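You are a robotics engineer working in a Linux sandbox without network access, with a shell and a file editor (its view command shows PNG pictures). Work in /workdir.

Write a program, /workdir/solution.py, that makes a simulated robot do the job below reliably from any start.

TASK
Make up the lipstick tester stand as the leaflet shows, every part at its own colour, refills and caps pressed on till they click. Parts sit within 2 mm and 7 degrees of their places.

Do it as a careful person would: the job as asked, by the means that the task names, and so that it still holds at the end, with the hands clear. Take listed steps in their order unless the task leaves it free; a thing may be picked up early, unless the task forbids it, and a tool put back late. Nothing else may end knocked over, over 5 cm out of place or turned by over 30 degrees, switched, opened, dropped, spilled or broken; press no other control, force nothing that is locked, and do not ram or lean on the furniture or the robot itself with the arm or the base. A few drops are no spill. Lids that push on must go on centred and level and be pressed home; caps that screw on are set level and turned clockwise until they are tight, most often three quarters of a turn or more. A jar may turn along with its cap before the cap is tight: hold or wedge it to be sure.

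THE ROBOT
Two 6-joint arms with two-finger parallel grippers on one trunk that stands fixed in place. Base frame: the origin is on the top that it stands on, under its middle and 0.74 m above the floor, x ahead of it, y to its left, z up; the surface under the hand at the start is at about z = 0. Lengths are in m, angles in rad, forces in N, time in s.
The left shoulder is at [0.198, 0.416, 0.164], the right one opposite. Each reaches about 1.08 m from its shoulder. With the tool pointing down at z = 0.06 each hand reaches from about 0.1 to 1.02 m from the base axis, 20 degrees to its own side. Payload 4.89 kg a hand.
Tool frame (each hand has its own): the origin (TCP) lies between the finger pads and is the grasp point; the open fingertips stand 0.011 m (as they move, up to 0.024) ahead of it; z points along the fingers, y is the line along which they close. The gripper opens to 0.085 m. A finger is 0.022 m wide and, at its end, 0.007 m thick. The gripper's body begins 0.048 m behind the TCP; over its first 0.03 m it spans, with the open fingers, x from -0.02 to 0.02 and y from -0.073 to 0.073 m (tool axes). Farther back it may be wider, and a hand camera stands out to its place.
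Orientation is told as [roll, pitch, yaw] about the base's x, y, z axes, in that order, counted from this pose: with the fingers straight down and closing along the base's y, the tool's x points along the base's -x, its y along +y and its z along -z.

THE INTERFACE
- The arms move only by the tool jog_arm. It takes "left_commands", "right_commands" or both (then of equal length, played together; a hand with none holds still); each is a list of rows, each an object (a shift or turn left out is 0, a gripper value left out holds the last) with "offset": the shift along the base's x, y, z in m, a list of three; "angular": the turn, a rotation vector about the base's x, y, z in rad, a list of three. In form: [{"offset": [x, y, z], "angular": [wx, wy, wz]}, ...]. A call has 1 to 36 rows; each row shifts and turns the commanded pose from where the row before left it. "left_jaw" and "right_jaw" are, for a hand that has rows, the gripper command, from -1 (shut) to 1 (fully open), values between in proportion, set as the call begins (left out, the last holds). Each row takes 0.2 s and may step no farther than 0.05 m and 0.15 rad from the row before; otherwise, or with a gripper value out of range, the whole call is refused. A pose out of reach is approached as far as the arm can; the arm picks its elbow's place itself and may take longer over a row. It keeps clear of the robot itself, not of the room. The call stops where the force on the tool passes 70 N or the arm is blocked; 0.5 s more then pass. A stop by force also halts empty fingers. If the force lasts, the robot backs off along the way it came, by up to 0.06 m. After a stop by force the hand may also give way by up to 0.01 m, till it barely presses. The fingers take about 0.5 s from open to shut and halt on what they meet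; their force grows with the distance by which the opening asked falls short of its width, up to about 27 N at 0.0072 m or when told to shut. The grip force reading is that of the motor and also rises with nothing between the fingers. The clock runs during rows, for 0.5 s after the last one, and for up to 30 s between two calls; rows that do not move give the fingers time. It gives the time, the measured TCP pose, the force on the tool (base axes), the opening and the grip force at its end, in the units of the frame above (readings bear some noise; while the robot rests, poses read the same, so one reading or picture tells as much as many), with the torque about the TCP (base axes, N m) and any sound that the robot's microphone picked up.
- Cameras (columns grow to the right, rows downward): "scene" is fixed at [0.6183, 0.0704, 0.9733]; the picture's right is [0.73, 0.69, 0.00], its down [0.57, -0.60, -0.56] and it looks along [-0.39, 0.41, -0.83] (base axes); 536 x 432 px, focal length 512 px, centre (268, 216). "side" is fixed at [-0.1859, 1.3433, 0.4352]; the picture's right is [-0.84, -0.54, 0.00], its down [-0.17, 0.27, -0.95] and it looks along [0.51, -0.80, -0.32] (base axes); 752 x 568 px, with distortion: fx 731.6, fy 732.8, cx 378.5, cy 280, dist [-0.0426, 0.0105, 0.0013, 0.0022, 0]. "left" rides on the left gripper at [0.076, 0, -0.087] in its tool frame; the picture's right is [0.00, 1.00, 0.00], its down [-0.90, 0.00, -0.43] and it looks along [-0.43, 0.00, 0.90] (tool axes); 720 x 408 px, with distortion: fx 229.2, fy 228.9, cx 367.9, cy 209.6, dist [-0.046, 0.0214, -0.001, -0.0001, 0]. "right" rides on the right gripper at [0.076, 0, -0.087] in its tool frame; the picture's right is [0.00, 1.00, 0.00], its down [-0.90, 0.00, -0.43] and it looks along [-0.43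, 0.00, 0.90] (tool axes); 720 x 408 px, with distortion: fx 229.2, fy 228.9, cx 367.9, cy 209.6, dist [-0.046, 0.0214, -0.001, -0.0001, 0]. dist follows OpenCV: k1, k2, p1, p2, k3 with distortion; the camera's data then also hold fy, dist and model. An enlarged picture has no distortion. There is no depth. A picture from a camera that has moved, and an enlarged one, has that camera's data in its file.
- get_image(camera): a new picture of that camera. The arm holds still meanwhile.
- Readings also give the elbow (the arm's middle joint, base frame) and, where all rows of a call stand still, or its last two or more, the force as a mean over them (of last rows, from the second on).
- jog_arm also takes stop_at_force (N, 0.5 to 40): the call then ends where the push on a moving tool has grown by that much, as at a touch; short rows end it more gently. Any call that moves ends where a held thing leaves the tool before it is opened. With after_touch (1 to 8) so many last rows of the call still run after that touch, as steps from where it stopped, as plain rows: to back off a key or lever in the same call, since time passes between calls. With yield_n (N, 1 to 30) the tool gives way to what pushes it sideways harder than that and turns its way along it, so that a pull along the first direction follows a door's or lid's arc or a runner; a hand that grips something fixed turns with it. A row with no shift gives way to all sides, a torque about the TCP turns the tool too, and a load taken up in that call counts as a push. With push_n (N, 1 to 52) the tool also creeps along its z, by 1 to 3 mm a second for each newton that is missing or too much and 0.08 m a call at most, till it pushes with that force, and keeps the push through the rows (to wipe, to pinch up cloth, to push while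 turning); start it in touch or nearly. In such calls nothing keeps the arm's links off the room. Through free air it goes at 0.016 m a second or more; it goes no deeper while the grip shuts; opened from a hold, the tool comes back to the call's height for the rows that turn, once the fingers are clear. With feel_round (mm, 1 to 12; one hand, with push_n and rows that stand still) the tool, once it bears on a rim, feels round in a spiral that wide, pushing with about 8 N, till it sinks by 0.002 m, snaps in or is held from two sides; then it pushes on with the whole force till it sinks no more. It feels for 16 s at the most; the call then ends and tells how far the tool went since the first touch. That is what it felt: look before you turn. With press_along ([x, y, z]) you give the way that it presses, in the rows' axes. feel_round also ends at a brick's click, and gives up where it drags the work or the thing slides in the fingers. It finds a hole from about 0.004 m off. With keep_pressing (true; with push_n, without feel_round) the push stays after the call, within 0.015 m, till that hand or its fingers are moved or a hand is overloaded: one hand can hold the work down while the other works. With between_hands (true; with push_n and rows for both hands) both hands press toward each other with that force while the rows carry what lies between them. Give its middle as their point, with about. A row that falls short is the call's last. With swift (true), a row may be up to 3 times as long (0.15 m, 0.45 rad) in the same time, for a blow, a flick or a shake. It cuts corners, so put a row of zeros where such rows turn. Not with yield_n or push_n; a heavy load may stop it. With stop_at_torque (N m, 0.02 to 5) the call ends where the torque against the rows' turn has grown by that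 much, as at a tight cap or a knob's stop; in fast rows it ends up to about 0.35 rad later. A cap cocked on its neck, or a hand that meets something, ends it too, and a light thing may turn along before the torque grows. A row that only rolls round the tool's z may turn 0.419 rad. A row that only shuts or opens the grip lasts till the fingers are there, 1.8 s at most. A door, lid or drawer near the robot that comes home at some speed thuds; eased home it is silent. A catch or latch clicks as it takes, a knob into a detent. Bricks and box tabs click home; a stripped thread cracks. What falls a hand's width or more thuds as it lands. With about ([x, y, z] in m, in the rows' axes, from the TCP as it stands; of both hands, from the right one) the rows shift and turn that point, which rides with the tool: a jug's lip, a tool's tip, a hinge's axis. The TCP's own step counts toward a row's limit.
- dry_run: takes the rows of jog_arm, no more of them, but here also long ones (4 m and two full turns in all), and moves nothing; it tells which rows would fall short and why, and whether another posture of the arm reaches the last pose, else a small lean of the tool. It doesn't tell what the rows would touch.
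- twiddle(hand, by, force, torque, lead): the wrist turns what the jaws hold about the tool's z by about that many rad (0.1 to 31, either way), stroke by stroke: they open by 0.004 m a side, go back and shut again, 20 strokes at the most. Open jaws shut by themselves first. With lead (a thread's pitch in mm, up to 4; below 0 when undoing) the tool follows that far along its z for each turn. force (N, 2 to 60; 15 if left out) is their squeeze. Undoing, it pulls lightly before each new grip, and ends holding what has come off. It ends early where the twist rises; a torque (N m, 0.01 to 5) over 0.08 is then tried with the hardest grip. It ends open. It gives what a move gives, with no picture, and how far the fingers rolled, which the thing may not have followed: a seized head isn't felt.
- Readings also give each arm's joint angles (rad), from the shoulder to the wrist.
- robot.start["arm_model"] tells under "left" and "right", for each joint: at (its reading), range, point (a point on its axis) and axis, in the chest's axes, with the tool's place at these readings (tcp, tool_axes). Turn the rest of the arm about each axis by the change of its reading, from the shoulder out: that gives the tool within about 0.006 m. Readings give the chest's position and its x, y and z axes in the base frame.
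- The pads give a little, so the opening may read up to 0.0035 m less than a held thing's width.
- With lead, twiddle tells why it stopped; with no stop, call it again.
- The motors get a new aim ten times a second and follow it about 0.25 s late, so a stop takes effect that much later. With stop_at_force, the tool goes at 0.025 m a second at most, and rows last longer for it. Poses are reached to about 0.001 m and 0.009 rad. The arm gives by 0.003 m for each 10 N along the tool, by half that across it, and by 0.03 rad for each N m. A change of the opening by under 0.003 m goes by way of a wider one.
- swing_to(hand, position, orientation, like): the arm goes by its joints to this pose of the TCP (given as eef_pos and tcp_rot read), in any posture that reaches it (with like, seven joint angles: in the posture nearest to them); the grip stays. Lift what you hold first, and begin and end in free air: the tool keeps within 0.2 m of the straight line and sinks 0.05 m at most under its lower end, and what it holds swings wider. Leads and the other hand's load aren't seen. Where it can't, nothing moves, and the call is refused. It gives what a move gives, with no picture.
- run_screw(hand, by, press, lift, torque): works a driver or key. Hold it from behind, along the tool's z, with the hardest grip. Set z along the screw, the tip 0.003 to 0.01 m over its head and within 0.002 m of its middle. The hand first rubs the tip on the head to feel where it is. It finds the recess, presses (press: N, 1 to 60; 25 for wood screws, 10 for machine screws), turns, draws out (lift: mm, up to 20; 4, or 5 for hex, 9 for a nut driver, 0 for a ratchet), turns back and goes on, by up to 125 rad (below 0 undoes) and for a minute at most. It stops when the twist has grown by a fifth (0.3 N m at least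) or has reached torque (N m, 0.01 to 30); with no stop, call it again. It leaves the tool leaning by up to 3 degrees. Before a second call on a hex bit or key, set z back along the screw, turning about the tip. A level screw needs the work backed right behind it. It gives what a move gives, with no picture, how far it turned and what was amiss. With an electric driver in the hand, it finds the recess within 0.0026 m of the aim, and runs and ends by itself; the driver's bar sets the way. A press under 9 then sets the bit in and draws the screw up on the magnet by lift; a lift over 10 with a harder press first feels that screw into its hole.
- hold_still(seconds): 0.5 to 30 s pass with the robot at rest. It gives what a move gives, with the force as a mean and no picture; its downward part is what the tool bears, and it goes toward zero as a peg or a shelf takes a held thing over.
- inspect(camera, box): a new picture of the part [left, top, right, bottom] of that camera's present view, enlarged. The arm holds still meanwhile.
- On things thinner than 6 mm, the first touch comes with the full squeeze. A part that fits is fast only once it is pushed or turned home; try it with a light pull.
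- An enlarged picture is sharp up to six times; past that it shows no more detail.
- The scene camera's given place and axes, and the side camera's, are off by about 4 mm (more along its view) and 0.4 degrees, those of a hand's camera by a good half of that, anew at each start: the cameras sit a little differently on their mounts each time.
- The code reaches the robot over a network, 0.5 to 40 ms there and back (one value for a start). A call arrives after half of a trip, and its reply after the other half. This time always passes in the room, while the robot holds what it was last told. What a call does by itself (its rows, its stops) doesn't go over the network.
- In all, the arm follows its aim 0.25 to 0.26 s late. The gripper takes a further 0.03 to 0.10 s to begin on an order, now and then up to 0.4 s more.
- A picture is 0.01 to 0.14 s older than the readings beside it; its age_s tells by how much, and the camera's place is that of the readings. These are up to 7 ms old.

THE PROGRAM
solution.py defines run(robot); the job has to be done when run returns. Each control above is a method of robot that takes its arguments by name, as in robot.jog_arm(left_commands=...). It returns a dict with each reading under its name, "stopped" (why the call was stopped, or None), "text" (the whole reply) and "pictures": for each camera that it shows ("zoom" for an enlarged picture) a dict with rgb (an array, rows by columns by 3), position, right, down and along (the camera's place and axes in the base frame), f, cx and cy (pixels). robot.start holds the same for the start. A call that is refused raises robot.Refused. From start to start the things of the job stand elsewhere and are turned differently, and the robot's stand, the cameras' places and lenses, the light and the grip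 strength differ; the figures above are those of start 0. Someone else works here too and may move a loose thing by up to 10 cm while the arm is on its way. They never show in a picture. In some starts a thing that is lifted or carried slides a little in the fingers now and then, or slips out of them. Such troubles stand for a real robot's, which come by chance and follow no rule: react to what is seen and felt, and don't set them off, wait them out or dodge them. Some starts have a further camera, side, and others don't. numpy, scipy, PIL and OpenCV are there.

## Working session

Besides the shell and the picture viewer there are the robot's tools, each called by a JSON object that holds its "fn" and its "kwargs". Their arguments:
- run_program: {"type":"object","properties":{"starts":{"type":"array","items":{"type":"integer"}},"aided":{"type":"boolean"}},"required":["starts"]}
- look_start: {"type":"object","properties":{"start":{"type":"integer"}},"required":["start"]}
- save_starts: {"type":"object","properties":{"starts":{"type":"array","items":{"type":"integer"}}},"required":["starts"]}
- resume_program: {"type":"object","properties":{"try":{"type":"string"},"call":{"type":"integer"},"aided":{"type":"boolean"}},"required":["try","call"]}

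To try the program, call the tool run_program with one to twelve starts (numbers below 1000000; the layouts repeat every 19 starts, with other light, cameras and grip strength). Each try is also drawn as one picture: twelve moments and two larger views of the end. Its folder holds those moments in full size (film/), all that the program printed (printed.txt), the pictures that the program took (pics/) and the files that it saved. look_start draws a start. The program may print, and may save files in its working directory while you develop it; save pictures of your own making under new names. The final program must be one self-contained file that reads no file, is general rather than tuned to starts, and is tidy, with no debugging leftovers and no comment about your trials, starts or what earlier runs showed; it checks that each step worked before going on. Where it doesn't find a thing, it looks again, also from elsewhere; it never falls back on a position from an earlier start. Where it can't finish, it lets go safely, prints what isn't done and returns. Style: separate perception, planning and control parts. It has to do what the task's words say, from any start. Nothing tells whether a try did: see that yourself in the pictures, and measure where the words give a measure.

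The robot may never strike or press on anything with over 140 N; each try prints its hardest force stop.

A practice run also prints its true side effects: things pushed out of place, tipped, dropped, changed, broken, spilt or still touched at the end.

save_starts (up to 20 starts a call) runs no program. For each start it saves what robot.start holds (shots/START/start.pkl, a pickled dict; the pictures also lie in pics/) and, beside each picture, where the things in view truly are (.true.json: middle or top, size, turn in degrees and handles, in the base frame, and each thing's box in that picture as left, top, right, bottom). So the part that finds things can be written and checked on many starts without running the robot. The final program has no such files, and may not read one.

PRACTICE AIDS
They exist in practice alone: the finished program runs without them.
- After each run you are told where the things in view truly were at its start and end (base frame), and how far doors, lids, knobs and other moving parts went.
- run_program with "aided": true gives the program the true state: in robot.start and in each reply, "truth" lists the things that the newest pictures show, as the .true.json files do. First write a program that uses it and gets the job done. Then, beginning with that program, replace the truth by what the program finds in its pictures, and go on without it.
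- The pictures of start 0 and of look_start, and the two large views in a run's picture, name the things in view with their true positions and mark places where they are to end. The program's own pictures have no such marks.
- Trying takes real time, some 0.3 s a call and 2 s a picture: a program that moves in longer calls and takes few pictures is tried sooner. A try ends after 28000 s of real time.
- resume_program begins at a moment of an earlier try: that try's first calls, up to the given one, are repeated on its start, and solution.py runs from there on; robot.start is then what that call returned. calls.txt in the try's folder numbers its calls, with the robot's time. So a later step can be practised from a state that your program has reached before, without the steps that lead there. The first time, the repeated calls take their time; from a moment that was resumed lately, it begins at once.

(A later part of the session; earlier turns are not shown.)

```bash
cd /workdir; cat src/d_fine.py
```

```text
class Edges:
    """Points on the visible edges of a thing in one view, each with the place where the picture has that edge."""

    def __init__(self, thing, view, reach, others=()):
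        self.view = view
        eye = carry(np.linalg.inv(thing.pose), view.eye[None])[0]
        points, ways, inward, paints = [], [], [], []
        for solid in OUTLINES[thing.kind]:
            for start, end, into in solid.edges(eye):
                count = int(np.clip(norm(end - start) / 0.0015, 1, 24))
                for share in (np.arange(count) + 1) / (count + 1):
                    points.append(start + share * (end - start))
                    ways.append(unit(end - start))
                    inward.append(into)
                    paints.append((solid.side or solid.ends).replace("colour", thing.colour))
        points, ways, inward, paints = map(np.array, (points, ways, inward, paints))
        places = carry(thing.pose, points)
        pixels = view.project(places)
        keep = ((pixels > 4) & (pixels < view.size - 5)).all(1) & ~view.behind_hand(places) & (places[:, 2] > -0.003)
        for solid in SHAPES[thing.kind] if thing.kind == "refill" else ():
            keep &= ~solid.hides(eye, points, -0.0002)
        for other in others:
            keep &= ~other.hides(view.eye, places, 0.001)
        if thing.kind == "refill":
            keep &= points[:, 2] < 0.054
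        self.points, self.paints, pixels, places = points[keep], paints[keep], pixels[keep], places[keep]
        way, into = (view.project(places + 1e-4 * v[keep] @ axes(thing.pose).T) - pixels for v in (ways, inward))
        self.normals = unit(way)[:, ::-1] * (1, -1)
        self.normals *= np.where(dot(self.normals, into) > 0, -1, 1)[:, None]
        self.scale = view.scale(thing.middle)
        self.search(pixels, unit(way), norm(into) > 0, max(reach * self.scale, 1.5))

    def search(self, pixels, ways, sided, reach):
        """Looks along each normal for the strongest step that has the right paint on its inner side."""
        steps = np.arange(-np.ceil(reach) - 3, np.ceil(reach) + 3.1, 0.5)
        line = pixels[:, None] + steps[:, None] * self.normals[:, None]

        def along_normals(image):
            strips = [cv2.remap(image, np.float32(line + side * ways[:, None]), None, cv2.INTER_LINEAR,
                                borderMode=cv2.BORDER_REPLICATE) for side in (-1.5, 0, 1.5)] if len(line) else [line[..., 0]]
            return np.mean(strips, 0)
        slope = ndimage.gaussian_filter1d(np.atleast_3d(along_normals(self.view.balanced())), 1.5, axis=1, order=1)
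        strength = 2 * norm(slope)
        liking = np.ones_like(strength)
        for paint in set(self.paints[sided]) & {*COLOURS, "any", "pale"}:
            rows = sided & (self.paints == paint)
            cover = along_normals(self.view[paint])[rows]
            liking[rows, 5:-5] = 0.1 + np.clip(cover[:, :-10] - cover[:, 10:], 0, 1)
        peaks = (strength >= np.roll(strength, 1, 1)) & (strength >= np.roll(strength, -1, 1)) & (abs(steps) <= reach)
        merit = peaks * np.sqrt(strength) * liking * np.exp(-(steps / reach) ** 2)
        rows, best = np.arange(len(pixels)), np.clip(merit.argmax(1), 1, len(steps) - 2)
        before, here, after = (strength[rows, best + k] for k in (-1, 0, 1))
        offsets = steps[best] + 0.25 * np.clip((after - before) / np.maximum(2 * here - before - after, 1e-6), -1, 1)
        self.targets = pixels + offsets[:, None] * self.normals
        self.trust = np.where(np.isin(self.paints, ("gold", "clear")), 0.4, 1.0)
        self.weights = self.trust * ramp(here, 0.008, 0.03) * np.minimum(liking[rows, best] + 0.1, 1) * (merit[rows, best] > 0)

    def errors(self, pose):
        """Distances from the thing's edges at this pose to those found, in units of their likely error."""
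        return dot(self.view.project(carry(pose, self.points)) - self.targets, self.normals) / (0.3 + 0.00012 * self.scale)


def solve(errors, weights, count, priors):
    """Robust least squares for a few unknowns near zero, each held loosely by its prior spread."""
    x = np.zeros(count)
    base = errors(x)
    slope = np.array([errors(0.1 * step) - base for step in np.eye(count)]) / 0.1
    for softness in (6, 4, 2.5, 1.5, 1.5, 1.5):
        w = weights / (1 + ((base + x @ slope) / softness) ** 2)
        x = -np.linalg.solve((slope * w) @ slope.T + np.diag(np.broadcast_to(priors, count) ** -2.0), (slope * w) @ base)
    return x


def fit_edges(thing, views, free, others=(), reaches=(0.002, 0.0012, 0.0007)):
    """Moves a thing until its edges lie on those in the views; its score is the share of them that do."""
    for reach in reaches:
        found = [Edges(thing, view, reach, others) for view in views]
        moves = freedoms(thing, free) if isinstance(free, str) else free

        def errors(x):
            return np.concatenate([edges.errors(nudged(thing, x @ moves)) for edges in found])
        weights = np.concatenate([edges.weights for edges in found])
        step = solve(errors, weights, len(moves), 2.0)
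        score = (weights * (abs(errors(step)) < 2)).sum() / (sum(edges.trust.sum() for edges in found) + 3)
        thing = replace(thing, pose=nudged(thing, step @ moves), score=float(score))
    return thing


def calibrate(camera, stand, views, others=()):
    """Finds the camera's true seat on the hand from views of the stand at rest; gives the stand's pose too."""
    for reach in (0.005, 0.003, 0.002, 0.001, 0.001):
        found = [Edges(stand, view, reach, others) for view in views]
        moves, offset, twist = freedoms(stand, "xyw"), camera.offset, camera.twist

        def errors(x):
            camera.offset, camera.twist = offset + 0.001 * x[3:6], twist + 0.002 * x[6:]
            pose = nudged(stand, x[:3] @ moves)
            seat = np.r_[(camera.offset - camera.told) / 0.002, camera.twist / 0.004]
            return np.concatenate([edges.errors(pose) for edges in found] + [seat])
        step = solve(errors, np.concatenate([edges.weights for edges in found] + [np.full(6, 8.0)]), 9, 10.0)
        errors(step)
        stand = replace(stand, pose=nudged(stand, step[:3] @ moves))
    return stand


def find_rack(views):
    """The white rack for refills, if there is one."""
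    sight = sum(TABLE_GRID.warp(v, v["open"], HEIGHT["rack"]) for v in views)
    white = np.float32(sum(TABLE_GRID.warp(v, v["pale"] * v["open"], HEIGHT["rack"]) for v in views) / np.maximum(sight, 2))
    spot = cv2.blur(white, (25, 25)) - 1.5 * cv2.blur(white, (61, 61))
    peaks = np.argwhere((spot == ndimage.maximum_filter(spot, 31)) & (spot > 0.15))
    racks = []
    for peak in sorted(peaks, key=lambda p: -spot[tuple(p)])[:3]:
        centre = TABLE_GRID.point(*peak)
        near = best_views(views, centre)
        for yaw in np.radians([0, 30, 60]) if near else ():
            rack = fit_shape(Thing("rack", "", standing(centre, yaw)), near, "xyw", (0.008, 0.008, 0.005, 0.004, 0.002, 0.002, 0.0))
            racks.append(fit_edges(rack, near[:3], "xyw", reaches=(0.005, 0.003, 0.002)))
    return max((rack for rack in racks if rack.score > 0.35), key=lambda rack: rack.score, default=None)


def floors(point, supports):
    """The heights at which a thing may rest at this place."""
    found = [0.0]
    for support in supports:
        beyond = (abs(carry(np.linalg.inv(support.pose), point[None])[0, :2]) - SHAPES[support.kind][0].ring[0, :2]).max()
        found += [HEIGHT[support.kind]] * int(beyond < 0) + [RACK_FLOOR] * int(support.kind == "rack" and beyond < 0.015)
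    return found


def settled(part, eye, supports):
    """The part moved along the line of sight until it rests on the nearest surface."""
    lowest = part.corners[:, 2].min()
    drop = min((floor - lowest for floor in floors(part.middle, supports)), key=abs)
    sight = part.middle - eye
    return replace(part, pose=shifted(part.pose, sight * drop / sight[2])) if abs(drop) < 0.008 else part


def bore_contrast(case, views):
    """How much darker the middle of a case's mouth is than its corners, in the views that face it."""
    middle, corners = (carry(case.pose, ring + 0.0355 * Z) for ring in (circle(0.0035, 8), square(0.0088, 0.0088)))
    facing = [v for v in views if unit(v.eye - case.middle) @ case.pose[:3, 2] > 0.35]
    return np.mean([1 - np.median(v.sample("light", middle)) / max(np.median(v.sample("light", corners)), 0.025) for v in facing] or [0])


def body_way(point, views, paint, reach, tilts, floor):
    """The direction from a part's foot to its coloured end, read from the paint of its body, and how sure that is."""
    tilts, headings = np.meshgrid(np.radians(tilts), np.radians(np.arange(0, 360, 12)))
    ways = (np.sin(tilts)[..., None] * heading(headings) + np.cos(tilts)[..., None] * Z).reshape(-1, 3)
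    share = np.mean([v.sample(paint, point - ways[:, None] * np.linspace(0.014, reach, 6)[:, None]).mean(1) for v in views], 0)
    share *= point[2] - reach * ways[:, 2] > floor - 0.003
    return ways[share.argmax()], share.max()


def guesses(colour, point, views, floor):
    """The parts that a spot of colour may belong to."""
    foot, height = point * (1, 1, 0) + floor * Z, point[2] - floor
    found = []
    if 0.008 < height < 0.036:
        found += [Thing("case", colour, standing(foot, yaw)) for yaw in np.radians([0, 30, 60])]
    if 0.003 < height < 0.02:
        found += [Thing("case", colour, along(foot + 0.011 * Z - 0.018 * way, way)) for way in heading(np.radians([0, 45, 90, 135]))]
    if 0.034 < height < 0.06:
        found.append(Thing("cap", colour, standing(foot)))
    if -0.004 < height < 0.022:
        way, share = body_way(point, views, "grey", 0.04, [90], floor)
        found += [Thing("cap", colour, along(foot + 0.0105 * Z - 0.045 * way, way))] * int(share > 0.3)
    way, share = body_way(point, views, "gold", 0.046, [0, 20, 45, 65, 80, 95], floor)
    return found + [Thing("refill", colour, along(point - 0.05 * way, way))] * int(share > 0.25)


def posture(part):
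    """The freedoms that a loose part has in the way that it stands or lies."""
    if part.kind == "refill" and (part.tilt > 1e-6 or origin(part.pose)[2] > 0.004):
        return "xyzt"
    return "xy" if part.kind in ("cap", "refill") and part.tilt < 0.1 else "xyw"


def turned_over(part):
    return replace(part, pose=part.pose @ frame(HEIGHT[part.kind] * Z, DOWN))


def recognise(guess, views, supports):
    """Fits a guess to the views and scores it by its colours and by its edges."""
    part = fit_shape(guess, views, "xyzt" if guess.kind == "refill" else posture(guess))
    if part.score < 0.2:
        return part
    shape_score = part.score
    if part.kind == "refill" and part.tilt < 0.35:
        floor = min(floors(part.middle, supports), key=lambda floor: abs(floor - origin(part.pose)[2]))
        part = replace(part, pose=standing(part.middle * (1, 1, 0) + floor * Z))
    part = fit_edges(part, views[:3], posture(part), reaches=(0.003, 0.002))
    if part.kind == "refill":
        part = settled(part, views[0].eye, supports)
    score = (shape_score + part.score) / 2
    if part.kind == "case":
        part = max(part, turned_over(part), key=lambda case: bore_contrast(case, views) - 0.08 * (case.tilt > 3))
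        score *= 0.4 + 0.6 * ramp(bore_contrast(part, views), 0.15, 0.45)
    return replace(part, score=float(score) * (1 if part.tilt < 0.3 or part.kind == "refill" else 0.8))


def find_parts(views, fixtures, supports):
    """All loose cases, refills and caps that the views show, best match first."""
    parts = []
    for colour in COLOURS:
        for point, seen_in in colour_spots(views, colour):
            if any(thing.contains(point, 0.004) for thing in fixtures):
                continue
            near, nearest = seen_in[:5], best_views(views, point, 4)
            if max(COLOURS, key=lambda name: sum(v.sample(name, point + circle(0.002, 6)).sum() for v in nearest)) != colour:
                continue
            for floor in set(floors(point, supports)) - {RACK_FLOOR}:
                for guess in guesses(colour, point, near, floor):
                    if floor or guess.kind == "refill" or max(Window(v, guess).table_round(guess) for v in near) > 0.3:
                        parts.append(recognise(guess, near, supports))
    kept = []
    for part in sorted(parts, key=lambda p: -p.score):
        if part.score > 0.25 and all(segment_distance(part.middle, *other.ends) > 0.016 for other in kept):
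            kept.append(part)
    return kept
```

```bash
cd /workdir; cat src/e_map.py src/f_plan.py
```

```text
LEVELS = np.array([0.004, 0.015, 0.026, 0.04, 0.055, 0.07, 0.085, 0.1, 0.115])
TALL_SLOPE, OWN_ROOM, WALL = 2.0, 0.64, 1.0


def disc(radius):
    return cv2.getStructuringElement(cv2.MORPH_ELLIPSE, (2 * int(round(radius / TABLE_GRID.cell)) + 1,) * 2)


def footprint(points):
    """The cells of the table that lie under the hull of some points."""
    mask = np.zeros(TABLE_GRID.shape, np.uint8)
    cv2.fillConvexPoly(mask, np.int32(np.round(16 * cv2.convexHull(np.float32(TABLE_GRID.cells(points))))), 1, shift=4)
    return mask > 0


class Clutter:
    """How high things that are no part of the job may stand, carved out from where views show bare table."""

    def __init__(self, bases):
        self.bases = bases
        self.bare, self.sight = np.zeros((2, len(LEVELS)) + TABLE_GRID.shape, np.float32)

    def add(self, view, known):
        bare = np.uint8(view["table"] > 0.4)
        for thing in known:
            if view.faces(thing.corners):
                grown = thing.corners + 0.005 * unit(thing.corners - thing.middle)
                cv2.fillConvexPoly(bare, cv2.convexHull(np.int32(view.project(grown))), 1)
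        bare = np.float32(cv2.erode(bare, np.ones((3, 3), np.uint8))) * view["open"]
        for k, level in enumerate(LEVELS):
            self.bare[k] += TABLE_GRID.warp(view, bare, level)
            self.sight[k] += TABLE_GRID.warp(view, view["open"], level)

    def maps(self, holder):
        """The heights, and the mask of free table. All that is off the table and away from the arm counts as wall."""
        free = self.bare > np.clip(0.3 * self.sight, 0.6, 2.6)
        free[:3] &= np.logical_and.accumulate(free[3::-1])[:0:-1]
        labels, _ = ndimage.label(cv2.morphologyEx(np.uint8(free[0]), cv2.MORPH_OPEN, disc(0.012)))
        table = labels == 1 + np.bincount(labels.ravel(), minlength=2)[1:].argmax()
        within = footprint(np.array([TABLE_GRID.point(*cell) for cell in np.argwhere(table)[::7]]))
        blocked = ~free[0] & (cv2.erode(np.uint8(within), disc(0.045)) > 0)
        for base in self.bases:
            blocked &= ~footprint(base + circle(0.11))
        if holder:
            blocked &= ~footprint(carry(holder.pose, square(0.086, 0.03)))
        blocked = cv2.morphologyEx(np.uint8(blocked), cv2.MORPH_OPEN, np.ones((3, 3), np.uint8))
        inward = cv2.distanceTransform(np.uint8((blocked > 0) | ~cv2.dilate(np.uint8(table), disc(0.003)).astype(bool)), cv2.DIST_L2, 3) * TABLE_GRID.cell
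        hull = np.where(free.any(0), LEVELS[free.argmax(0)], np.minimum(LEVELS[-1] + TALL_SLOPE * inward, 0.28))
        walls = ~within & ~footprint(self.bases[0] + circle(OWN_ROOM))
        return cv2.dilate(np.float32(hull * blocked + WALL * walls), disc(0.003)), table


@dataclass
class Scene:
    """All that is known of the table: the stand with the parts seated in it, the loose parts and the clutter."""
    stand: Thing
    colours: list
    clutter: np.ndarray
    table: np.ndarray
    views: list
    rack: Thing = None
    holder: Thing = None
    loose: dict = field(default_factory=dict)
    seated: set = field(default_factory=set)
    decoys: list = field(default_factory=list)

    def seat(self, kind, colour):
        """A part as it stands when it is home."""
        x, y = (0, SLOT_Y) if kind == "sign" else (slot_x(self.colours.index(colour)), WELL_Y)
        return Thing(kind, colour, self.stand.pose @ frame((x, y, SEAT[kind])))

    def fixtures(self):
        return [self.stand] + [self.seat(*key) for key in sorted(self.seated)]

    def supports(self):
        return [thing for thing in (self.stand, self.rack) if thing]

    def note(self, parts):
        """Takes in the loose parts that new views show, the best match of each sort."""
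        for part in parts[::-1]:
            if part.key not in self.seated and all(norm(part.middle - place) > 0.02 for place in self.decoys):
                self.loose[part.key] = part
                if part.kind == "sign":
                    self.holder = Thing("holder", "", shifted(part.pose, -SIGN_FOOT * Z))

    def things(self, but=None):
        """All known things but one part, and but the refill that this part would cover."""
        covered = ("refill", but[1]) if but and but[0] == "cap" else None
        things = self.fixtures() + list(self.loose.values()) + [self.rack, self.holder]
        return [thing for thing in things if thing and thing.key not in (but, covered)]

    def relief(self, but=None):
        """The height of what stands on each cell of the table."""
        heights = self.clutter.copy()
        for thing in self.things(but):
            for solid in SHAPES[thing.kind]:
                points = carry(thing.pose, solid.points)
                under = footprint(points)
                heights[under] = np.maximum(heights[under], points[:, 2].max())
        return heights


def survey_scene(views, stand, colours, bases):
    """Builds the scene from views of the whole table."""
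    rack, sign = find_rack(views), find_sign(views)
    scene = Scene(stand, colours, None, None, views, rack)
    scene.note(find_parts(views, [stand], scene.supports()) + [sign] * bool(sign))
    clutter = Clutter([base * (1, 1, 0) for base in bases])
    for view in views:
        clutter.add(view, [thing for thing in scene.things() if thing.kind not in ("sign", "holder")])
    scene.clutter, scene.table = clutter.maps(scene.holder)
    return scene


def locate_stand(views, scene):
    """The stand wherever it may be in these views, or None."""
    stand = find_stand(views, scene.colours)[0]
    if stand:
        others = replace(scene, stand=stand).fixtures()[1:]
        stand = fit_edges(stand, best_views(views, stand.middle, 3) or views, "xyw", others, (0.005, 0.003, 0.0015))
    return stand if stand and stand.score > 0.35 else None


def hiding(scene, thing):
    """The known things that may hide some of this one."""
    return [other for other in scene.things() if other.key != thing.key and norm(other.middle - thing.middle) < 0.16]


def see_loose(part, view, scene):
    """A loose part as one close view shows it; None if it is no longer there."""
    free = posture(part)
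    rough = fit_shape(part, [view], free.replace("z", "").replace("t", ""))
    seen = fit_edges(rough, [view], free, hiding(scene, part))
    if "z" in free:
        seen = fit_edges(settled(seen, view.eye, scene.supports()), [view], "xyt", hiding(scene, part), (0.001, 0.0007))
    return seen if seen.score > 0.25 and Window(view, seen).likeness(seen, False) > 0.35 else None


def see_held(part, view, sure):
    """A part in the fingers: it keeps its place along them and its lean, unless the view shows that it slid."""
    closing, axis = view.tool[:3, 1], part.pose[:3, 2]
    pivot = np.cross(closing, part.middle - origin(view.tool))
    moves = 0.001 * np.array([np.r_[np.cross(closing, axis), 0 * X], np.r_[closing, 0 * X], np.r_[axis, 0 * X], np.r_[pivot, closing] / 0.04])
    firm = fit_edges(part, [view], moves[:2])
    slid = max((fit_edges(start, [view], moves) for start in (firm, fit_shape(part, [view], moves))), key=lambda fit: fit.score)
    seen = firm if sure and (firm.score > slid.score - 0.08 or part.kind == "sign") else slid
    return seen if seen.score > 0.25 else None


def see_stand(view, scene, held=None):
    """The stand as one close view shows it; None if it is no longer about where it was."""
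    others = scene.fixtures()[1:] + [held] * bool(held)
    stand = fit_edges(scene.stand, [view], "xyw", others, (0.003, 0.0015, 0.0008))
    marks = swatch_middles(stand.pose)
    coloured = sum(view.sample(colour, marks[k:k + 1] + square(0.008, 0.004) @ axes(stand.pose).T).mean() for k, colour in enumerate(scene.colours))
    return stand if stand.score > 0.45 and coloured > 1 else None


def see_seated(key, view, scene):
    """How far a part stands above its seat; None if the view does not show it there."""
    seat = scene.seat(*key)
    others = [other for other in scene.fixtures() if other.key != key and (other.kind == "case" or other.colour != seat.colour or other.kind == "stand")]
    fits = [fit_edges(replace(seat, pose=shifted(seat.pose, up * Z)), [view], "z", others) for up in (0, 0.004, 0.008, 0.013, 0.018)]
    best = max(fits, key=lambda fit: fit.score - 3 * abs(origin(fit.pose)[2] - SEAT[seat.kind]))
    return origin(best.pose)[2] - SEAT[seat.kind] if best.score > 0.2 else None


# ======================================================================================
# Planning
# ======================================================================================

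GRIP_FROM = {"case": 0.018, "refill": 0.0235, "cap": 0.018, "sign": 0.074}
LYING_HEIGHT = {"case": 0.011, "refill": 0.0105, "cap": 0.0105}
LIKE_TURNS = {"case": 4, "refill": 24, "cap": 24, "sign": 2}
WIDE, AJAR = 0.018, 0.009
HOVER, SAFE_HEIGHT = 0.06, 0.115
MARGINS = (0.0, 0.003, 0.006, 0.009, 0.015, 0.024)
FINGER_COST = np.array([np.inf, 8, 3, 1.2, 0.5, 0.1, 0])
BODY_COST = np.array([np.inf, 20, 8, 3, 1.5, 0.4, 0])
SET_DOWN_COST = 5.0


@functools.lru_cache(maxsize=64)
def hand_skin(opening):
    """Points on the fingers, and on the rest of the hand."""
    solids = hand_solids(opening)
    return (np.concatenate([s.skin(0.005) for s in solids if s.high > -0.025]),
            np.concatenate([s.skin(0.011) for s in solids if s.high <= -0.025]))


@dataclass(eq=False)
class Hold:
    """A way to hold a part: the tool's pose in its frame, and the opening on the way there."""
    pose: np.ndarray
    opening: float
    doubt: float
    turns: int
    fits: bool


def make_hold(kind, lean, bite=0.009, start=None, play=WIDE, askew=False):
    """The tool leans about its closing line; the pads begin at a height on the part and bite so far past its axis."""
    rotation = turn(np.radians(lean) * Y) @ DOWN
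    height = (start or GRIP_FROM[kind]) - bite * rotation[2, 2] + PAD_HALF_WIDTH * abs(rotation[0, 2])
    pose = frame(height * Z + (bite - tip_reach(WIDTH[kind])) * rotation[:, 2], rotation)
    doubt = 200 * (0.009 - bite) + 200 * (WIDE - play) + 3 * askew + bool(start)
    return Hold(pose, WIDTH[kind] * (1.4 if askew else 1) + play, doubt, 24 if askew else LIKE_TURNS[kind],
                not start and not askew and -30 <= lean <= 76)


def usual_holds(part):
    leans = (0, 10, -10, 20, -20, 30, -30, 40) + (() if part.kind == "sign" else (50, 60, 68, 75, -45, -55))
    bites = (0.009,) if part.tilt < 0.3 else (0.009, 0.006, 0.004, 0.0025, 0.001)
    return [make_hold(part.kind, lean, bite) for lean in leans for bite in bites]


def awkward_holds(part):
    """Holds for a part that is hard to get at; most are only good for moving it to a better place."""
    if part.kind == "sign":
        return []
    if part.tilt < 0.3:
        return [make_hold(part.kind, lean, bite, None, play, askew) for lean in (-45, -30, -15, 0, 15, 30, 40, 50, 60)
                for play in (WIDE, AJAR) for bite, askew in ((0.009, False), (0.005, False), (0.001, False), (0.009, True), (-0.004, False))
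                if part.kind == "case" or (bite > 0.002 and not askew)]
    return [make_hold(part.kind, side * lean, bite, start, play) for side in (1, -1) for lean in range(44, 140, 8)
            for bite in (0.009, 0.006, 0.004, 0.0025, 0.001) for start in (None, 0.016, 0.010, 0.004) for play in (WIDE, AJAR)]


def like_poses(part, count):
    """The poses that differ from a part's own by equal turns about its axis."""
    return part.pose @ standing(np.zeros(3), np.arange(count) * 2 * np.pi / count)


def backed(poses, distance):
    return poses @ frame(-distance * Z)


def rise(part):
    """How far a part has to go straight up to come free."""
    return 0.012 if part.corners[:, 2].min() < 0.003 else 0.03


def clamped(part, tool):
    """A part as the closing fingers leave it: midway between them and square to their pads."""
    inside = np.linalg.inv(tool) @ part.pose
    axis = unit(inside[:3, 2] * (1, 0, 1))
    squared = frame(carry(inside, HEIGHT[part.kind] / 2 * Z[None])[0] * (1, 0, 1) - HEIGHT[part.kind] / 2 * axis,
                    np.stack([np.cross(Y, axis), Y, axis], -1))
    return replace(part, pose=tool @ squared)


def nearest_like(goal, pose):
    """Of the poses that look the same as a goal, the one nearest to this pose."""
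    spin = bearing((axes(goal.pose).T @ axes(pose))[:, 1]) - np.pi / 2
    spin -= wrap(spin, 2 * np.pi / LIKE_TURNS[goal.kind]) * (goal.kind in ("case", "sign"))
    return goal.pose @ standing(np.zeros(3), spin)


def load_points(part, tool):
    """Points on a held part, in the tool's frame."""
    return carry(np.linalg.inv(tool) @ part.pose, np.concatenate([solid.skin(0.008) for solid in SHAPES[part.kind]]))


def survey_pose(base, reach, azimuth, height):
    """The tool pointing down, with the wide side of the picture along the arm."""
    return pointing_down(base * (1, 1, 0) + reach * heading(azimuth) + height * Z, azimuth - np.pi / 2)


class Planner:
    """Chooses grasps, places and routes that keep clear of the robot's body and of what stands on the table."""

    def __init__(self, arm, others, scene, part_key=None):
        self.arm, self.others, self.scene = arm, others, scene
        self.heights = scene.relief(part_key)
        self.grown = np.array([cv2.dilate(self.heights, disc(margin)) for margin in MARGINS + (0.045,)])

    def room(self, points, layers=slice(len(MARGINS))):
        """How many of the margins all points (in the last but one axis) keep."""
        cells = np.clip(np.int32(TABLE_GRID.cells(points) + 0.5), 0, np.array(TABLE_GRID.shape[::-1]) - 1)
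        return (points[..., 2] > self.grown[layers][:, cells[..., 1], cells[..., 0]] + 0.0012).all(-1).sum(0)

    def cost(self, poses, opening, load=None):
        """What each tool pose costs for being near to things; infinite where it is not allowed."""
        fingers, body = hand_skin(round(opening, 3))
        cost = np.full(len(poses), np.inf)
        index = np.flatnonzero(self.room(carry(poses, square(PAD_HALF_WIDTH, opening / 2) + tip_reach(opening) * Z), slice(1)))
        q = self.arm.joints(poses[index])
        gap = self.arm.clearance(np.nan_to_num(q, nan=9.0), opening, self.others)
        index, q, gap = (a[gap > 0.003] for a in (index, q, gap))
        wrist = np.concatenate([np.linspace(a, b, 5, axis=-2) - r * Z for a, b, r in self.arm.capsules(q)[6:9]], -2)
        fingers = fingers if load is None else np.concatenate([fingers, load])
        cost[index] = (2 * ramp(gap, 0.025, 0.007) + 8 * ramp(gap, 0.007, 0.003) + np.where(self.room(wrist, slice(-1, None)), 0, np.inf)
                       + FINGER_COST[self.room(carry(poses[index], fingers))] + BODY_COST[self.room(carry(poses[index], body))])
        return cost

    def worst(self, stages):
        """The greatest cost of each candidate over several stages, each given as poses and opening."""
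        cost = np.zeros(len(stages[0][0]))
        for poses, opening in stages:
            good = np.isfinite(cost)
            cost[good] = np.maximum(cost[good], self.cost(poses[good], opening))
        return cost

    def effort(self, poses, q):
        """A small cost for leaning the tool and for moving the joints far."""
        lean = np.arccos(np.clip(-poses[:, 2, 2], -1, 1))
        return lean + 0.5 * ramp(-poses[:, 2, 0], 0, 1) + 0.15 * np.nan_to_num(abs(self.arm.joints(poses) - q).max(-1))

    def picks(self, part, holds, q):
        """For each hold that can be had: its cost, the best tool pose for it, and the hold; the cheapest first."""
        found = []
        for opening, turns in sorted({(hold.opening, hold.turns) for hold in holds}):
            group = [hold for hold in holds if (hold.opening, hold.turns) == (opening, turns)]
            poses = (like_poses(part, turns) @ np.array([hold.pose for hold in group])[:, None]).reshape(-1, 4, 4)
            cost = self.worst([(poses, WIDTH[part.kind]), (poses, opening), (shifted(poses, rise(part) * Z), WIDTH[part.kind])]
                              + [(backed(poses, HOVER * share), opening) for share in (0.3, 0.6, 1)]) + self.effort(poses, q)
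            found += [(costs.min() + hold.doubt, options[costs.argmin()], hold) for hold, costs, options
                      in zip(group, cost.reshape(-1, turns), poses.reshape(-1, turns, 4, 4)) if np.isfinite(costs.min())]
        return sorted(found, key=lambda pick: pick[0])

    def lowering(self, poses, kind, lift, q):
        """The cost of lowering a held part to each of these tool poses, letting go and rising again."""
        return self.worst([(shifted(poses, lift * share * Z), WIDTH[kind] + AJAR) for share in (0, 0.3, 0.6, 1)]) + self.effort(poses, q)

    def fitting(self, part, hold, q):
        """The cost of pressing a held part home, and the best pose of the part for that."""
        goals = like_poses(self.scene.seat(*part.key), LIKE_TURNS[part.kind])
        cost = self.lowering(goals @ hold, part.kind, SAFE_HEIGHT - SEAT[part.kind], q)
        marks = carry(np.linalg.inv(shifted(goals @ hold, 0.03 * Z)), swatch_middles(self.scene.stand.pose)).reshape(-1, 3)
        hidden = np.any([solid.hides(CAMERA_EYE, marks, 0.005) for solid in hand_solids(WIDTH[part.kind])[1:]], 0)
        cost += 0.3 * hidden.reshape(-1, 4).sum(1)
        return cost.min(), goals[cost.argmin()]

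    def free_spots(self, near, count=3):
        """Places on the table with room all round, within easy reach, the nearest first."""
        room = cv2.distanceTransform(np.uint8(self.scene.table & (self.heights == 0)), cv2.DIST_L2, 5) * TABLE_GRID.cell
        cells = np.argwhere(room[::4, ::4] > 0.03) * 4
        points = np.c_[TABLE_GRID.low + TABLE_GRID.cell * cells[:, ::-1], np.zeros(len(cells))]
        reach = norm((points - self.arm.base)[:, :2])
        cost = norm(points - near) + 12 * np.maximum(0.08 - room[tuple(cells.T)], 0) + 5 * np.maximum(abs(reach - 0.36) - 0.1, 0)
        spots = []
        for point in points[np.argsort(cost)[:400]]:
            if len(spots) < count and all(norm(point - spot) > 0.05 for spot in spots):
                spots.append(point)
        return spots

    def setting_down(self, part, hold, q):
        """The cost of putting a held part on a free spot, standing or else lying, and its pose there."""
        spots = np.array(self.free_spots(part.middle)).reshape(-1, 1, 3)
        yaws = np.radians(np.arange(0, 360, 15))
        upright = standing(spots, yaws).reshape(-1, 4, 4)
        level = turn(np.pi / 2 * Y) @ turn(np.multiply.outer(np.arange(4) * np.pi / 2, Z))
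        lying = (standing(spots + LYING_HEIGHT[part.kind] * Z, yaws)[:, :, None]
                 @ frame(-HEIGHT[part.kind] / 2 * X, level)).reshape(-1, 4, 4)
        goals = np.concatenate([upright, lying])
        outward = dot(goals[:, :3, 2], unit((origin(goals) - self.arm.base) * (1, 1, 0)))
        cost = self.lowering(goals @ hold, part.kind, 0.04, q) + np.where(goals[:, 2, 2] > 0.5, 0, 5 - 1.5 * outward)
        return (cost.min(), goals[cost.argmin()]) if len(goals) else (np.inf, None)

    def transfer(self, part, q):
        """The best way to take a part: the tool's pose, the hold, and whether it can go home in that hold."""
        least, best = np.inf, None
        for holds in (usual_holds, awkward_holds):
            if least > SET_DOWN_COST + 3:
                picks = self.picks(part, holds(part), q)
                for cost, pose, hold in picks:
                    if hold.fits and cost < least:
                        cost += self.fitting(part, hold.pose, self.arm.joints(pose))[0]
                        if cost < least:
                            least, best = cost, (pose, hold, True)
                for cost, pose, hold in picks[:8] if part.kind != "sign" else ():
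                    if cost + SET_DOWN_COST < least:
                        cost += SET_DOWN_COST + self.setting_down(part, hold.pose, self.arm.joints(pose))[0]
                        if cost < least:
                            least, best = cost, (pose, hold, False)
        return least, best

    def climbs(self, pose, height, opening, load):
        """The free way from a pose up to where the hand and its load pass over everything, and its cost."""
        points = np.concatenate(hand_skin(round(opening, 3)) + (() if load is None else (load,)))
        up = max(0.0, height - carry(pose, points)[:, 2].min())
        out = unit((origin(pose) - self.arm.base) * (1, 1, 0))
        ways = [between(pose, shifted(pose, up * Z + far * out), 8) for far in (0, 0.03, 0.06, 0.1, 0.15, -0.04, -0.08)]
        ways += [between(pose, backed(pose, far), 8) for far in (0.06, 0.12) if far * -pose[2, 2] >= up]
        costs = [self.cost(way[1:], opening, load).mean() + 2 * norm(origin(way[-1]) - origin(pose)) for way in ways]
        return ways[np.argmin(costs)], min(costs)

    def route(self, start, goal, opening, load=None):
        """Legs of tool poses from start to goal: straight if it is near, else up, across by the joints and down."""
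        direct = between(start, goal, 8)
        if norm(origin(goal) - origin(start)) < 0.07 and norm(rotvec(axes(goal) @ axes(start).T)) < 0.5:
            if np.isfinite(self.cost(direct[1:], opening, load)).all():
                return [direct]
        best = (np.inf, None)
        for height in (SAFE_HEIGHT + 0.015, 0.18, 0.24, 0.30):
            (up, first), (down, last) = (self.climbs(pose, height, opening, load) for pose in (start, goal))
            if not np.isfinite(first + last):
                continue
            ends = self.arm.joints(np.array([up[-1], down[-1]]))
            for stops in self.detours(ends, height):
                across = self.arm.links(np.concatenate([np.linspace(a, b, int(abs(b - a).max() / 0.05) + 2)[1:]
                                                        for a, b in zip(stops, stops[1:])]))["pose"]
                cost = self.cost(across, opening, load).max() + 0.3 * len(stops) + 5 * height
                best = min(best, (cost, [up, across, between(down[-1], goal, 8)]), key=lambda b: b[0])
                if best[0] < 3.5:
                    return best[1]
        return best[1]

    def detours(self, ends, height):
        """Joint postures to pass through: none, then ones with the tool upright at an easy reach."""
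        yield ends
        for reach in (0.32, 0.42):
            easy = self.arm.joints(pointing_down(self.arm.base * (1, 1, 0) + reach * X + (height + 0.07) * Z, 0.0))
            first, last = (np.r_[end[0], easy[1:5], end[5]] for end in ends)
            yield ends[0], (first + last) / 2, ends[1]
            yield ends[0], first, last, ends[1]

    def viewpoints(self, point, opening, q, count, height, load=None):
        """Tool poses from which the camera looks down on a point from different sides."""
        yaws, aside = (a.ravel() for a in np.meshgrid(np.radians(np.arange(0, 360, 20)), (0.0, 0.06, 0.12, 0.18)))
        out = unit((point - self.arm.base) * (1, 1, 0))
        poses = pointing_down(point * (1, 1, 0) + height * Z + aside[:, None] * out + 0.02 * heading(yaws), yaws)
        eyes = carry(poses, CAMERA_EYE[None])[:, 0]
        sight = np.einsum("nji,nj->ni", axes(poses), unit(point - eyes))
        cost = self.cost(poses, opening, load) + self.effort(poses, q) + 10 * aside + 12 * ramp(-sight[:, 0], 0.45, 0.65)
        chosen = []
        while len(chosen) < count and np.isfinite(cost.min()):
            chosen.append(poses[cost.argmin()])
            cost = cost + 6 * ramp(norm(eyes - eyes[cost.argmin()]), 0.15, 0.0)
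        return chosen
```

```bash
cd /workdir; cat src/g_hand.py src/h_job.py
```

```text
# ======================================================================================
# Control
# ======================================================================================

FAST, GENTLE, SLOW, CREEP = 0.045, 0.02, 0.005, 0.001
PARKED = np.array([0.5, 0.0, 1.05, 2.62, np.pi / 2])


class Trouble(Exception):
    """A step did not go as planned; the robot has to look again."""


class Hand:
    """One arm with its gripper and its camera."""

    def __init__(self, robot, name):
        self.robot, self.name, self.arm = robot, name, Arm(name, robot.start)
        self.reply, self.clicked = robot.start, False
        self.aim = self.pose
        self.camera = Camera(robot.start["pictures"][name], self.pose)

    @property
    def pose(self):
        return frame(self.reply[self.name + "_eef_pos"], Rotation.from_euler("xyz", self.reply[self.name + "_tcp_rot"]).as_matrix() @ DOWN)

    @property
    def q(self):
        return np.array(self.reply[self.name + "_joint angles"])[Arm.JOINTS]

    @property
    def opening(self):
        return self.reply[self.name + "_gripper_width"]

    @property
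    def force(self):
        return np.array(self.reply[self.name + "_force"])

    def play(self, rows, **options):
        """Runs rows of jog_arm; tells whether they ran to their end."""
        for first in range(0, len(rows), 36):
            self.reply = self.robot.jog_arm(**{self.name + "_commands": rows[first:first + 36]}, **options)
            self.clicked |= any(sound in str(self.reply.get("heard")) for sound in ("snap", "click"))
            if self.reply["stopped"] or any("out of reach" in key for key in self.reply):
                self.aim = self.pose
                return False
        return True

    def rows_along(self, path, step):
        """Rows of even length that lead from the present aim through the poses of a path."""
        poses = np.concatenate([self.aim[None], path])
        shifts, turns = np.diff(origin(poses), axis=0), rotvec(axes(poses[1:]) @ np.swapaxes(axes(poses[:-1]), 1, 2))
        done = np.r_[0, np.cumsum(np.maximum(norm(shifts) / step, norm(turns) / min(0.14, 0.03 + 4 * step)) + 1e-9)]
        at = np.interp(np.linspace(0, done[-1], int(done[-1]) + 2), done, np.arange(len(poses)))
        leg = np.minimum(at.astype(int), len(path) - 1)
        share = (at - leg)[:, None]
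        places, rotations = origin(poses[leg]) + share * shifts[leg], turn(share * turns[leg]) @ axes(poses[leg])
        self.aim = path[-1]
        return [{"offset": shift.tolist(), "angular": spin.tolist()}
                for shift, spin in zip(np.diff(places, axis=0), rotvec(rotations[1:] @ np.swapaxes(rotations[:-1], 1, 2)))]

    def travel(self, legs):
        """Moves through free air: gently on the legs up and down, fast across."""
        rows = []
        for k, leg in enumerate(legs):
            rows += self.rows_along(leg, FAST if k == 1 else GENTLE) + [{}]
        if not self.play(rows) or norm(origin(self.pose) - origin(legs[-1][-1])) > 0.012:
            self.aim = self.pose
            raise Trouble("the arm did not get where it was sent")

    def swing(self, *goals):
        """Moves through free air by the joints."""
        stops = self.arm.joints(np.array([self.aim, *goals]))
        path = self.arm.links(np.concatenate([np.linspace(a, b, 30)[1:] for a, b in zip(stops, stops[1:])]))["pose"]
        return self.play(self.rows_along(path, FAST) + [{}])

    def shift_to(self, goal, step, **options):
        """Moves straight to a pose, and learns from where the tool ends how it follows its aim."""
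        arrived = self.play(self.rows_along(goal[None], step), **options)
        if arrived and step <= SLOW and norm(origin(self.pose) - origin(goal)) < 0.003:
            self.aim = frame(origin(goal) + 0.3 * (origin(self.pose) - origin(goal)), axes(self.pose))
        return arrived

    def set_opening(self, opening):
        self.play([{}, {}], **{self.name + "_jaw": float(np.clip(2 * opening / FULL_OPENING - 1, -1, 1))})

    def view(self, points=None):
        """A new picture: the whole one, or enlarged round some points of the room."""
        if points is None:
            picture = self.robot.get_image(camera=self.name)["pictures"][self.name]
        else:
            picture = self.robot.inspect(camera=self.name, box=self.box_round(points))["pictures"]["zoom"]
        return View(picture, self.pose, self.opening, self.camera)

    def box_round(self, points):
        picture = self.robot.start["pictures"][self.name]
        size = np.array(picture["rgb"].shape[1::-1])
        inside = carry(np.linalg.inv(self.pose), points) - CAMERA_EYE
        seen = inside @ self.camera.mount
        pixels = picture["f"] * seen[:, :2] / np.maximum(seen[:, 2:], 0.02) + (picture["cx"], picture["cy"])
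        low, high = np.clip(pixels.min(0) - 14, 0, size), np.clip(pixels.max(0) + 14, 0, size)
        half = size / 2 * np.clip(((high - low) / size).max(), 0.33, 0.95)
        middle = np.clip((low + high) / 2, half, size - half)
        return [int(v) for v in np.r_[middle - half, middle + half]]


SURVEY_RINGS = ((0.30, 0.24, np.linspace(110, -85, 8)), (0.48, 0.30, np.linspace(-72, 75, 7)))
FAR_RING = (0.70, 0.30, (-48, -62))
MOUTH = {"case": STAND_TOP, "refill": 0.048, "cap": 0.092, "sign": STAND_TOP}
STEPS = [[(kind, colour) for colour in COLOURS] for kind in ("case", "refill", "cap")] + [[("sign", "")]]
TRIES = 7


class Job:
    """The steps of the leaflet, each checked by eye and by feel."""

    def __init__(self, robot):
        self.hand, self.idle = Hand(robot, "left"), Hand(robot, "right")
        self.scene, self.others = None, TRUNK
        self.held, self.in_hand = None, None

    # ----- Looking

    def park_idle_arm(self):
        """Raises the right arm out of the left one's way."""
        last = np.r_[PARKED, self.idle.q[5]]
        first = np.r_[self.idle.q[0], last[1:3], last[2] + 0.6, last[4:]]
        self.idle.swing(*self.idle.arm.links(np.array([first, last]))["pose"])
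        self.others = TRUNK + self.idle.arm.capsules(self.idle.q)

    def ring_views(self, ring, views):
        """Views from a circle round the arm's base, where earlier views show the table under it."""
        reach, height, azimuths = ring
        taken = []
        for azimuth in np.radians(azimuths):
            pose = survey_pose(self.hand.arm.base, reach, azimuth, height)
            below = origin(pose) * (1, 1, 0) + circle(0.08, 12)
            if views and max(view.sample("table", below).mean() for view in views) < 0.2:
                continue
            if self.scene:
                self.go(pose)
            else:
                self.hand.swing(pose)
            taken.append(self.hand.view())
        return taken

    def first_survey(self):
        """Finds the stand, the parts and the clutter, and calibrates the camera on the stand."""
        views = self.ring_views(SURVEY_RINGS[0], [])
        self.hand.camera.balance(views)
        views += self.ring_views(SURVEY_RINGS[1], views)
        stand, colours = find_stand(views)
        if not stand:
            views += self.ring_views(FAR_RING, views)
            stand, colours = find_stand(views)
        if not stand:
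            raise Trouble("the stand is not to be seen")
        stand = calibrate(self.hand.camera, stand, best_views(views, stand.middle, 6))
        self.scene = survey_scene(views, stand, colours, [self.hand.arm.base, self.idle.arm.base])
        places = [(part.middle - self.hand.arm.base)[:2] for part in self.scene.loose.values()]
        if len(places) < sum(map(len, STEPS)) or any(norm(place) > 0.56 and place[1] < 0 for place in places):
            views += self.ring_views(FAR_RING, views)
            self.scene = survey_scene(views, stand, colours, [self.hand.arm.base, self.idle.arm.base])
        close = self.views_of(stand, 3, 0.17, zoom=True)
        if all(see_stand(view, self.scene) for view in close):
            self.scene.stand = calibrate(self.hand.camera, stand, close + best_views(views, stand.middle, 3))

    def views_of(self, thing, count, height, zoom=False):
        """Views of a thing from several sides."""
        views = []
        for pose in self.planner().viewpoints(thing.middle, self.hand.opening, self.hand.q, count, height, self.load()):
            self.go(pose)
            views.append(self.hand.view(thing.corners if zoom else None))
        return views

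    def search(self, key):
        """Looks for a loose part: first round where it was, then all over the table."""
        last = self.scene.loose.get(key)
        for everywhere in (False, True) if last else (True,):
            views = [view for ring in SURVEY_RINGS for view in self.ring_views(ring, self.scene.views)] if everywhere else self.views_of(last, 4, 0.2)
            self.scene.stand = locate_stand(views, self.scene) or self.scene.stand
            found = [find_sign(views)] if key[0] == "sign" else find_parts(views, self.scene.fixtures(), self.scene.supports())
            found = [part for part in found if part and part.score > (0.25 if everywhere else 0.35)]
            self.scene.note([part for part in found if part.key == key or part.score > 0.45])
            if self.scene.loose.get(key) is not last:
                return
        raise Trouble("a part is not to be seen")

    def find_stand_again(self):
        for count in (1, 3):
            stand = locate_stand(self.views_of(self.scene.stand, count, 0.24), self.scene)
            if stand:
                self.scene.stand = stand
                return
        raise Trouble("the stand is not to be seen")

    # ----- Moving

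    def planner(self, key=None):
        return Planner(self.hand.arm, self.others, self.scene, key or (self.held.key if self.held else None))

    @property
    def carried(self):
        """The held part where it is now."""
        return replace(self.held, pose=self.hand.pose @ self.in_hand)

    def load(self):
        return load_points(self.carried, self.hand.pose) if self.held else None

    def go(self, goal):
        legs = self.planner().route(self.hand.aim, goal, self.hand.opening, self.load())
        if legs is None:
            raise Trouble("there is no free way")
        self.hand.travel(legs)
        self.check_grip()

    def check_grip(self):
        if self.held and not -0.004 < self.hand.opening - WIDTH[self.held.kind] < 0.011 or self.held and self.hand.opening < 0.0015:
            raise Trouble("the part is not in the fingers")

    def take(self, key):
        """Picks a loose part up; tells whether it can go home in this hold."""
        hand, part = self.hand, self.scene.loose[key]
        plan = self.planner(key).transfer(part, hand.q)[1]
        for _ in range(4):
            if plan is None:
                raise Trouble("there is no way to take the part")
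            pose, hold, direct = plan
            if abs(hand.opening - hold.opening) > 0.002:
                hand.set_opening(hold.opening)
            self.go(backed(pose, HOVER))
            seen = see_loose(part, hand.view(None if key[0] == "sign" else part.corners), self.scene)
            if seen is None:
                raise Trouble("the part is not where it was")
            self.scene.note([seen])
            if norm(seen.middle - part.middle) < 0.005 and norm(rotvec(axes(seen.pose) @ axes(part.pose).T)) < 0.15:
                break
            part = seen
            plan = self.planner(key).transfer(part, hand.q)[1]
        else:
            raise Trouble("the part does not hold still")
        pose = seen.pose @ np.linalg.inv(part.pose) @ pose
        hand.shift_to(backed(pose, HOVER - 0.01), SLOW)
        if not hand.shift_to(backed(pose, 0.008), SLOW, stop_at_force=4) or not hand.shift_to(pose, 2 * CREEP, stop_at_force=4):
            if norm(origin(hand.pose) - origin(pose)) > 0.004:
                raise Trouble("the fingers met something")
        hand.set_opening(0)
        self.held, self.in_hand = seen, np.linalg.inv(hand.pose) @ clamped(seen, hand.pose).pose
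        self.check_grip()
        hand.shift_to(shifted(hand.aim, rise(seen) * Z), SLOW)
        self.check_grip()
        self.look_at_held(hand.view(self.carried.corners), seen.tilt < 0.01)
        return direct

    def look_at_held(self, view, sure=True):
        seen = see_held(self.carried, view, sure)
        if seen is None:
            raise Trouble("the part is not seen in the fingers")
        self.in_hand = np.linalg.inv(view.tool) @ seen.pose

    def let_go(self, lift):
        """Opens the fingers a little and draws them straight up."""
        self.scene.loose[self.held.key] = self.carried
        self.hand.set_opening(max(self.hand.opening, WIDTH[self.held.kind]) + AJAR)
        self.held = None
        self.hand.shift_to(shifted(self.hand.aim, 0.015 * Z), SLOW)
        self.hand.shift_to(shifted(self.hand.aim, (lift - 0.015) * Z), GENTLE)

    def set_down(self):
        """Stands or lays the held part on a free spot of the table."""
        cost, goal = self.planner().setting_down(self.carried, np.linalg.inv(self.in_hand), self.hand.q)
        if not np.isfinite(cost):
            raise Trouble("there is no room to put the part down")
        self.go(shifted(goal, 0.04 * Z) @ np.linalg.inv(self.in_hand))
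        self.look_at_held(self.hand.view(self.carried.corners))
        pose = goal @ np.linalg.inv(self.in_hand)
        self.hand.shift_to(shifted(pose, 0.008 * Z), SLOW, stop_at_force=3)
        self.hand.shift_to(shifted(pose, -0.004 * Z), CREEP, stop_at_force=2)
        part = replace(self.held, pose=goal)
        self.let_go(0.04)
        self.scene.note([part])

    def line_up(self):
        """Brings the held part just over its seat; gives the tool's pose with the part home."""
        kind, key = self.held.kind, self.held.key
        goal, height = None, SAFE_HEIGHT
        for _ in range(8):
            hold = np.linalg.inv(self.in_hand)
            if goal is None:
                cost, goal = self.planner().fitting(self.held, hold, self.hand.q)
                if not np.isfinite(cost):
                    raise Trouble("the part cannot go home in this hold")
            pose = shifted(goal, (height - SEAT[kind]) * Z) @ hold
            if norm(origin(pose) - origin(self.hand.aim)) > 0.1 or height == SAFE_HEIGHT:
                self.go(pose)
            else:
                self.hand.shift_to(frame(origin(pose) * (1, 1, 0) + origin(self.hand.aim)[2] * Z, axes(pose)), SLOW)
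                self.hand.shift_to(pose, 2 * SLOW)
            self.check_grip()
            view = self.hand.view(np.concatenate([self.carried.corners, swatch_middles(self.scene.stand.pose)]))
            self.look_at_held(view)
            stand = see_stand(view, self.scene, self.carried)
            if stand is None:
                self.find_stand_again()
                goal, height = None, SAFE_HEIGHT
                continue
            self.scene.stand = stand
            goal = nearest_like(self.scene.seat(*key), self.carried.pose)
            change = np.linalg.inv(pose) @ shifted(goal, (height - SEAT[kind]) * Z) @ np.linalg.inv(self.in_hand)
            if norm(origin(change)) > 0.006 or norm(rotvec(axes(change))) > 0.08:
                goal, height = None, SAFE_HEIGHT
            elif height == SAFE_HEIGHT:
                height = MOUTH[kind] + 0.008
            else:
                return goal @ np.linalg.inv(self.in_hand)
        raise Trouble("the part does not line up")

    def press_home(self, home):
        """Lowers the held part into its seat and presses; tells whether it went home."""
        hand, kind = self.hand, self.held.kind
        hand.shift_to(shifted(home, (MOUTH[kind] + 0.003 - SEAT[kind]) * Z), 2 * CREEP)
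        hand.clicked, free = False, hand.force
        for limit in (5, 7, 9, 11, 13, 15):
            hand.shift_to(shifted(home, -0.006 * Z), CREEP, stop_at_force=limit)
            self.check_grip()
            short = origin(hand.pose)[2] - origin(home)[2]
            if short < 0.0015 and (hand.clicked or kind in ("case", "sign")):
                return True
            home = shifted(home, 0.0002 * (hand.force - free) * (1, 1, 0))
        return False

    def fit(self):
        """Presses the held part home, lets go, and sees that it stays there."""
        key, kind = self.held.key, self.held.kind
        self.press_home(self.line_up())
        self.let_go(SAFE_HEIGHT - SEAT[kind] - 0.03 if kind != "cap" else 0.05)
        seat = self.scene.seat(*key)
        view = self.hand.view(np.concatenate([seat.corners, swatch_middles(self.scene.stand.pose)]))
        self.scene.seated.add(key)
        self.scene.stand = see_stand(view, self.scene) or self.scene.stand
        above = see_seated(key, view, self.scene)
        if above is None or above > 0.002:
            self.scene.seated.remove(key)
            raise Trouble("the part is not home")
        del self.scene.loose[key]

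    def recover(self):
        """Gets the hand free and empty after a trouble."""
        if self.held:
            try:
                self.check_grip()
                self.set_down()
            except Trouble:
                self.scene.loose[self.held.key] = self.carried
                self.held = None
        self.hand.set_opening(max(self.hand.opening, 0.03))

    def bring_home(self, key):
        lost = key not in self.scene.loose
        for _ in range(TRIES):
            try:
                if lost:
                    self.search(key)
                lost = False
                if not self.take(key):
                    self.set_down()
                    continue
                self.fit()
                return
            except Trouble as trouble:
                self.why = str(trouble)
                self.recover()
                lost = True

    def work(self):
        self.park_idle_arm()
        self.first_survey()
        for step in STEPS:
            for key in sorted(step, key=lambda key: norm((self.scene.seat(*key).middle - self.hand.arm.base)[:2])):
                self.bring_home(key)
            if not self.scene.seated.issuperset(step):
                return


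def run(robot):
    job = Job(robot)
    try:
        job.work()
    except Trouble as trouble:
        print("Stopped:", trouble)
    undone = [" ".join(key[::-1]).strip() for step in STEPS for key in step if not job.scene or key not in job.scene.seated]
    print("Not done: " + ", ".join(undone) if undone else "The tester stand is made up.")
```

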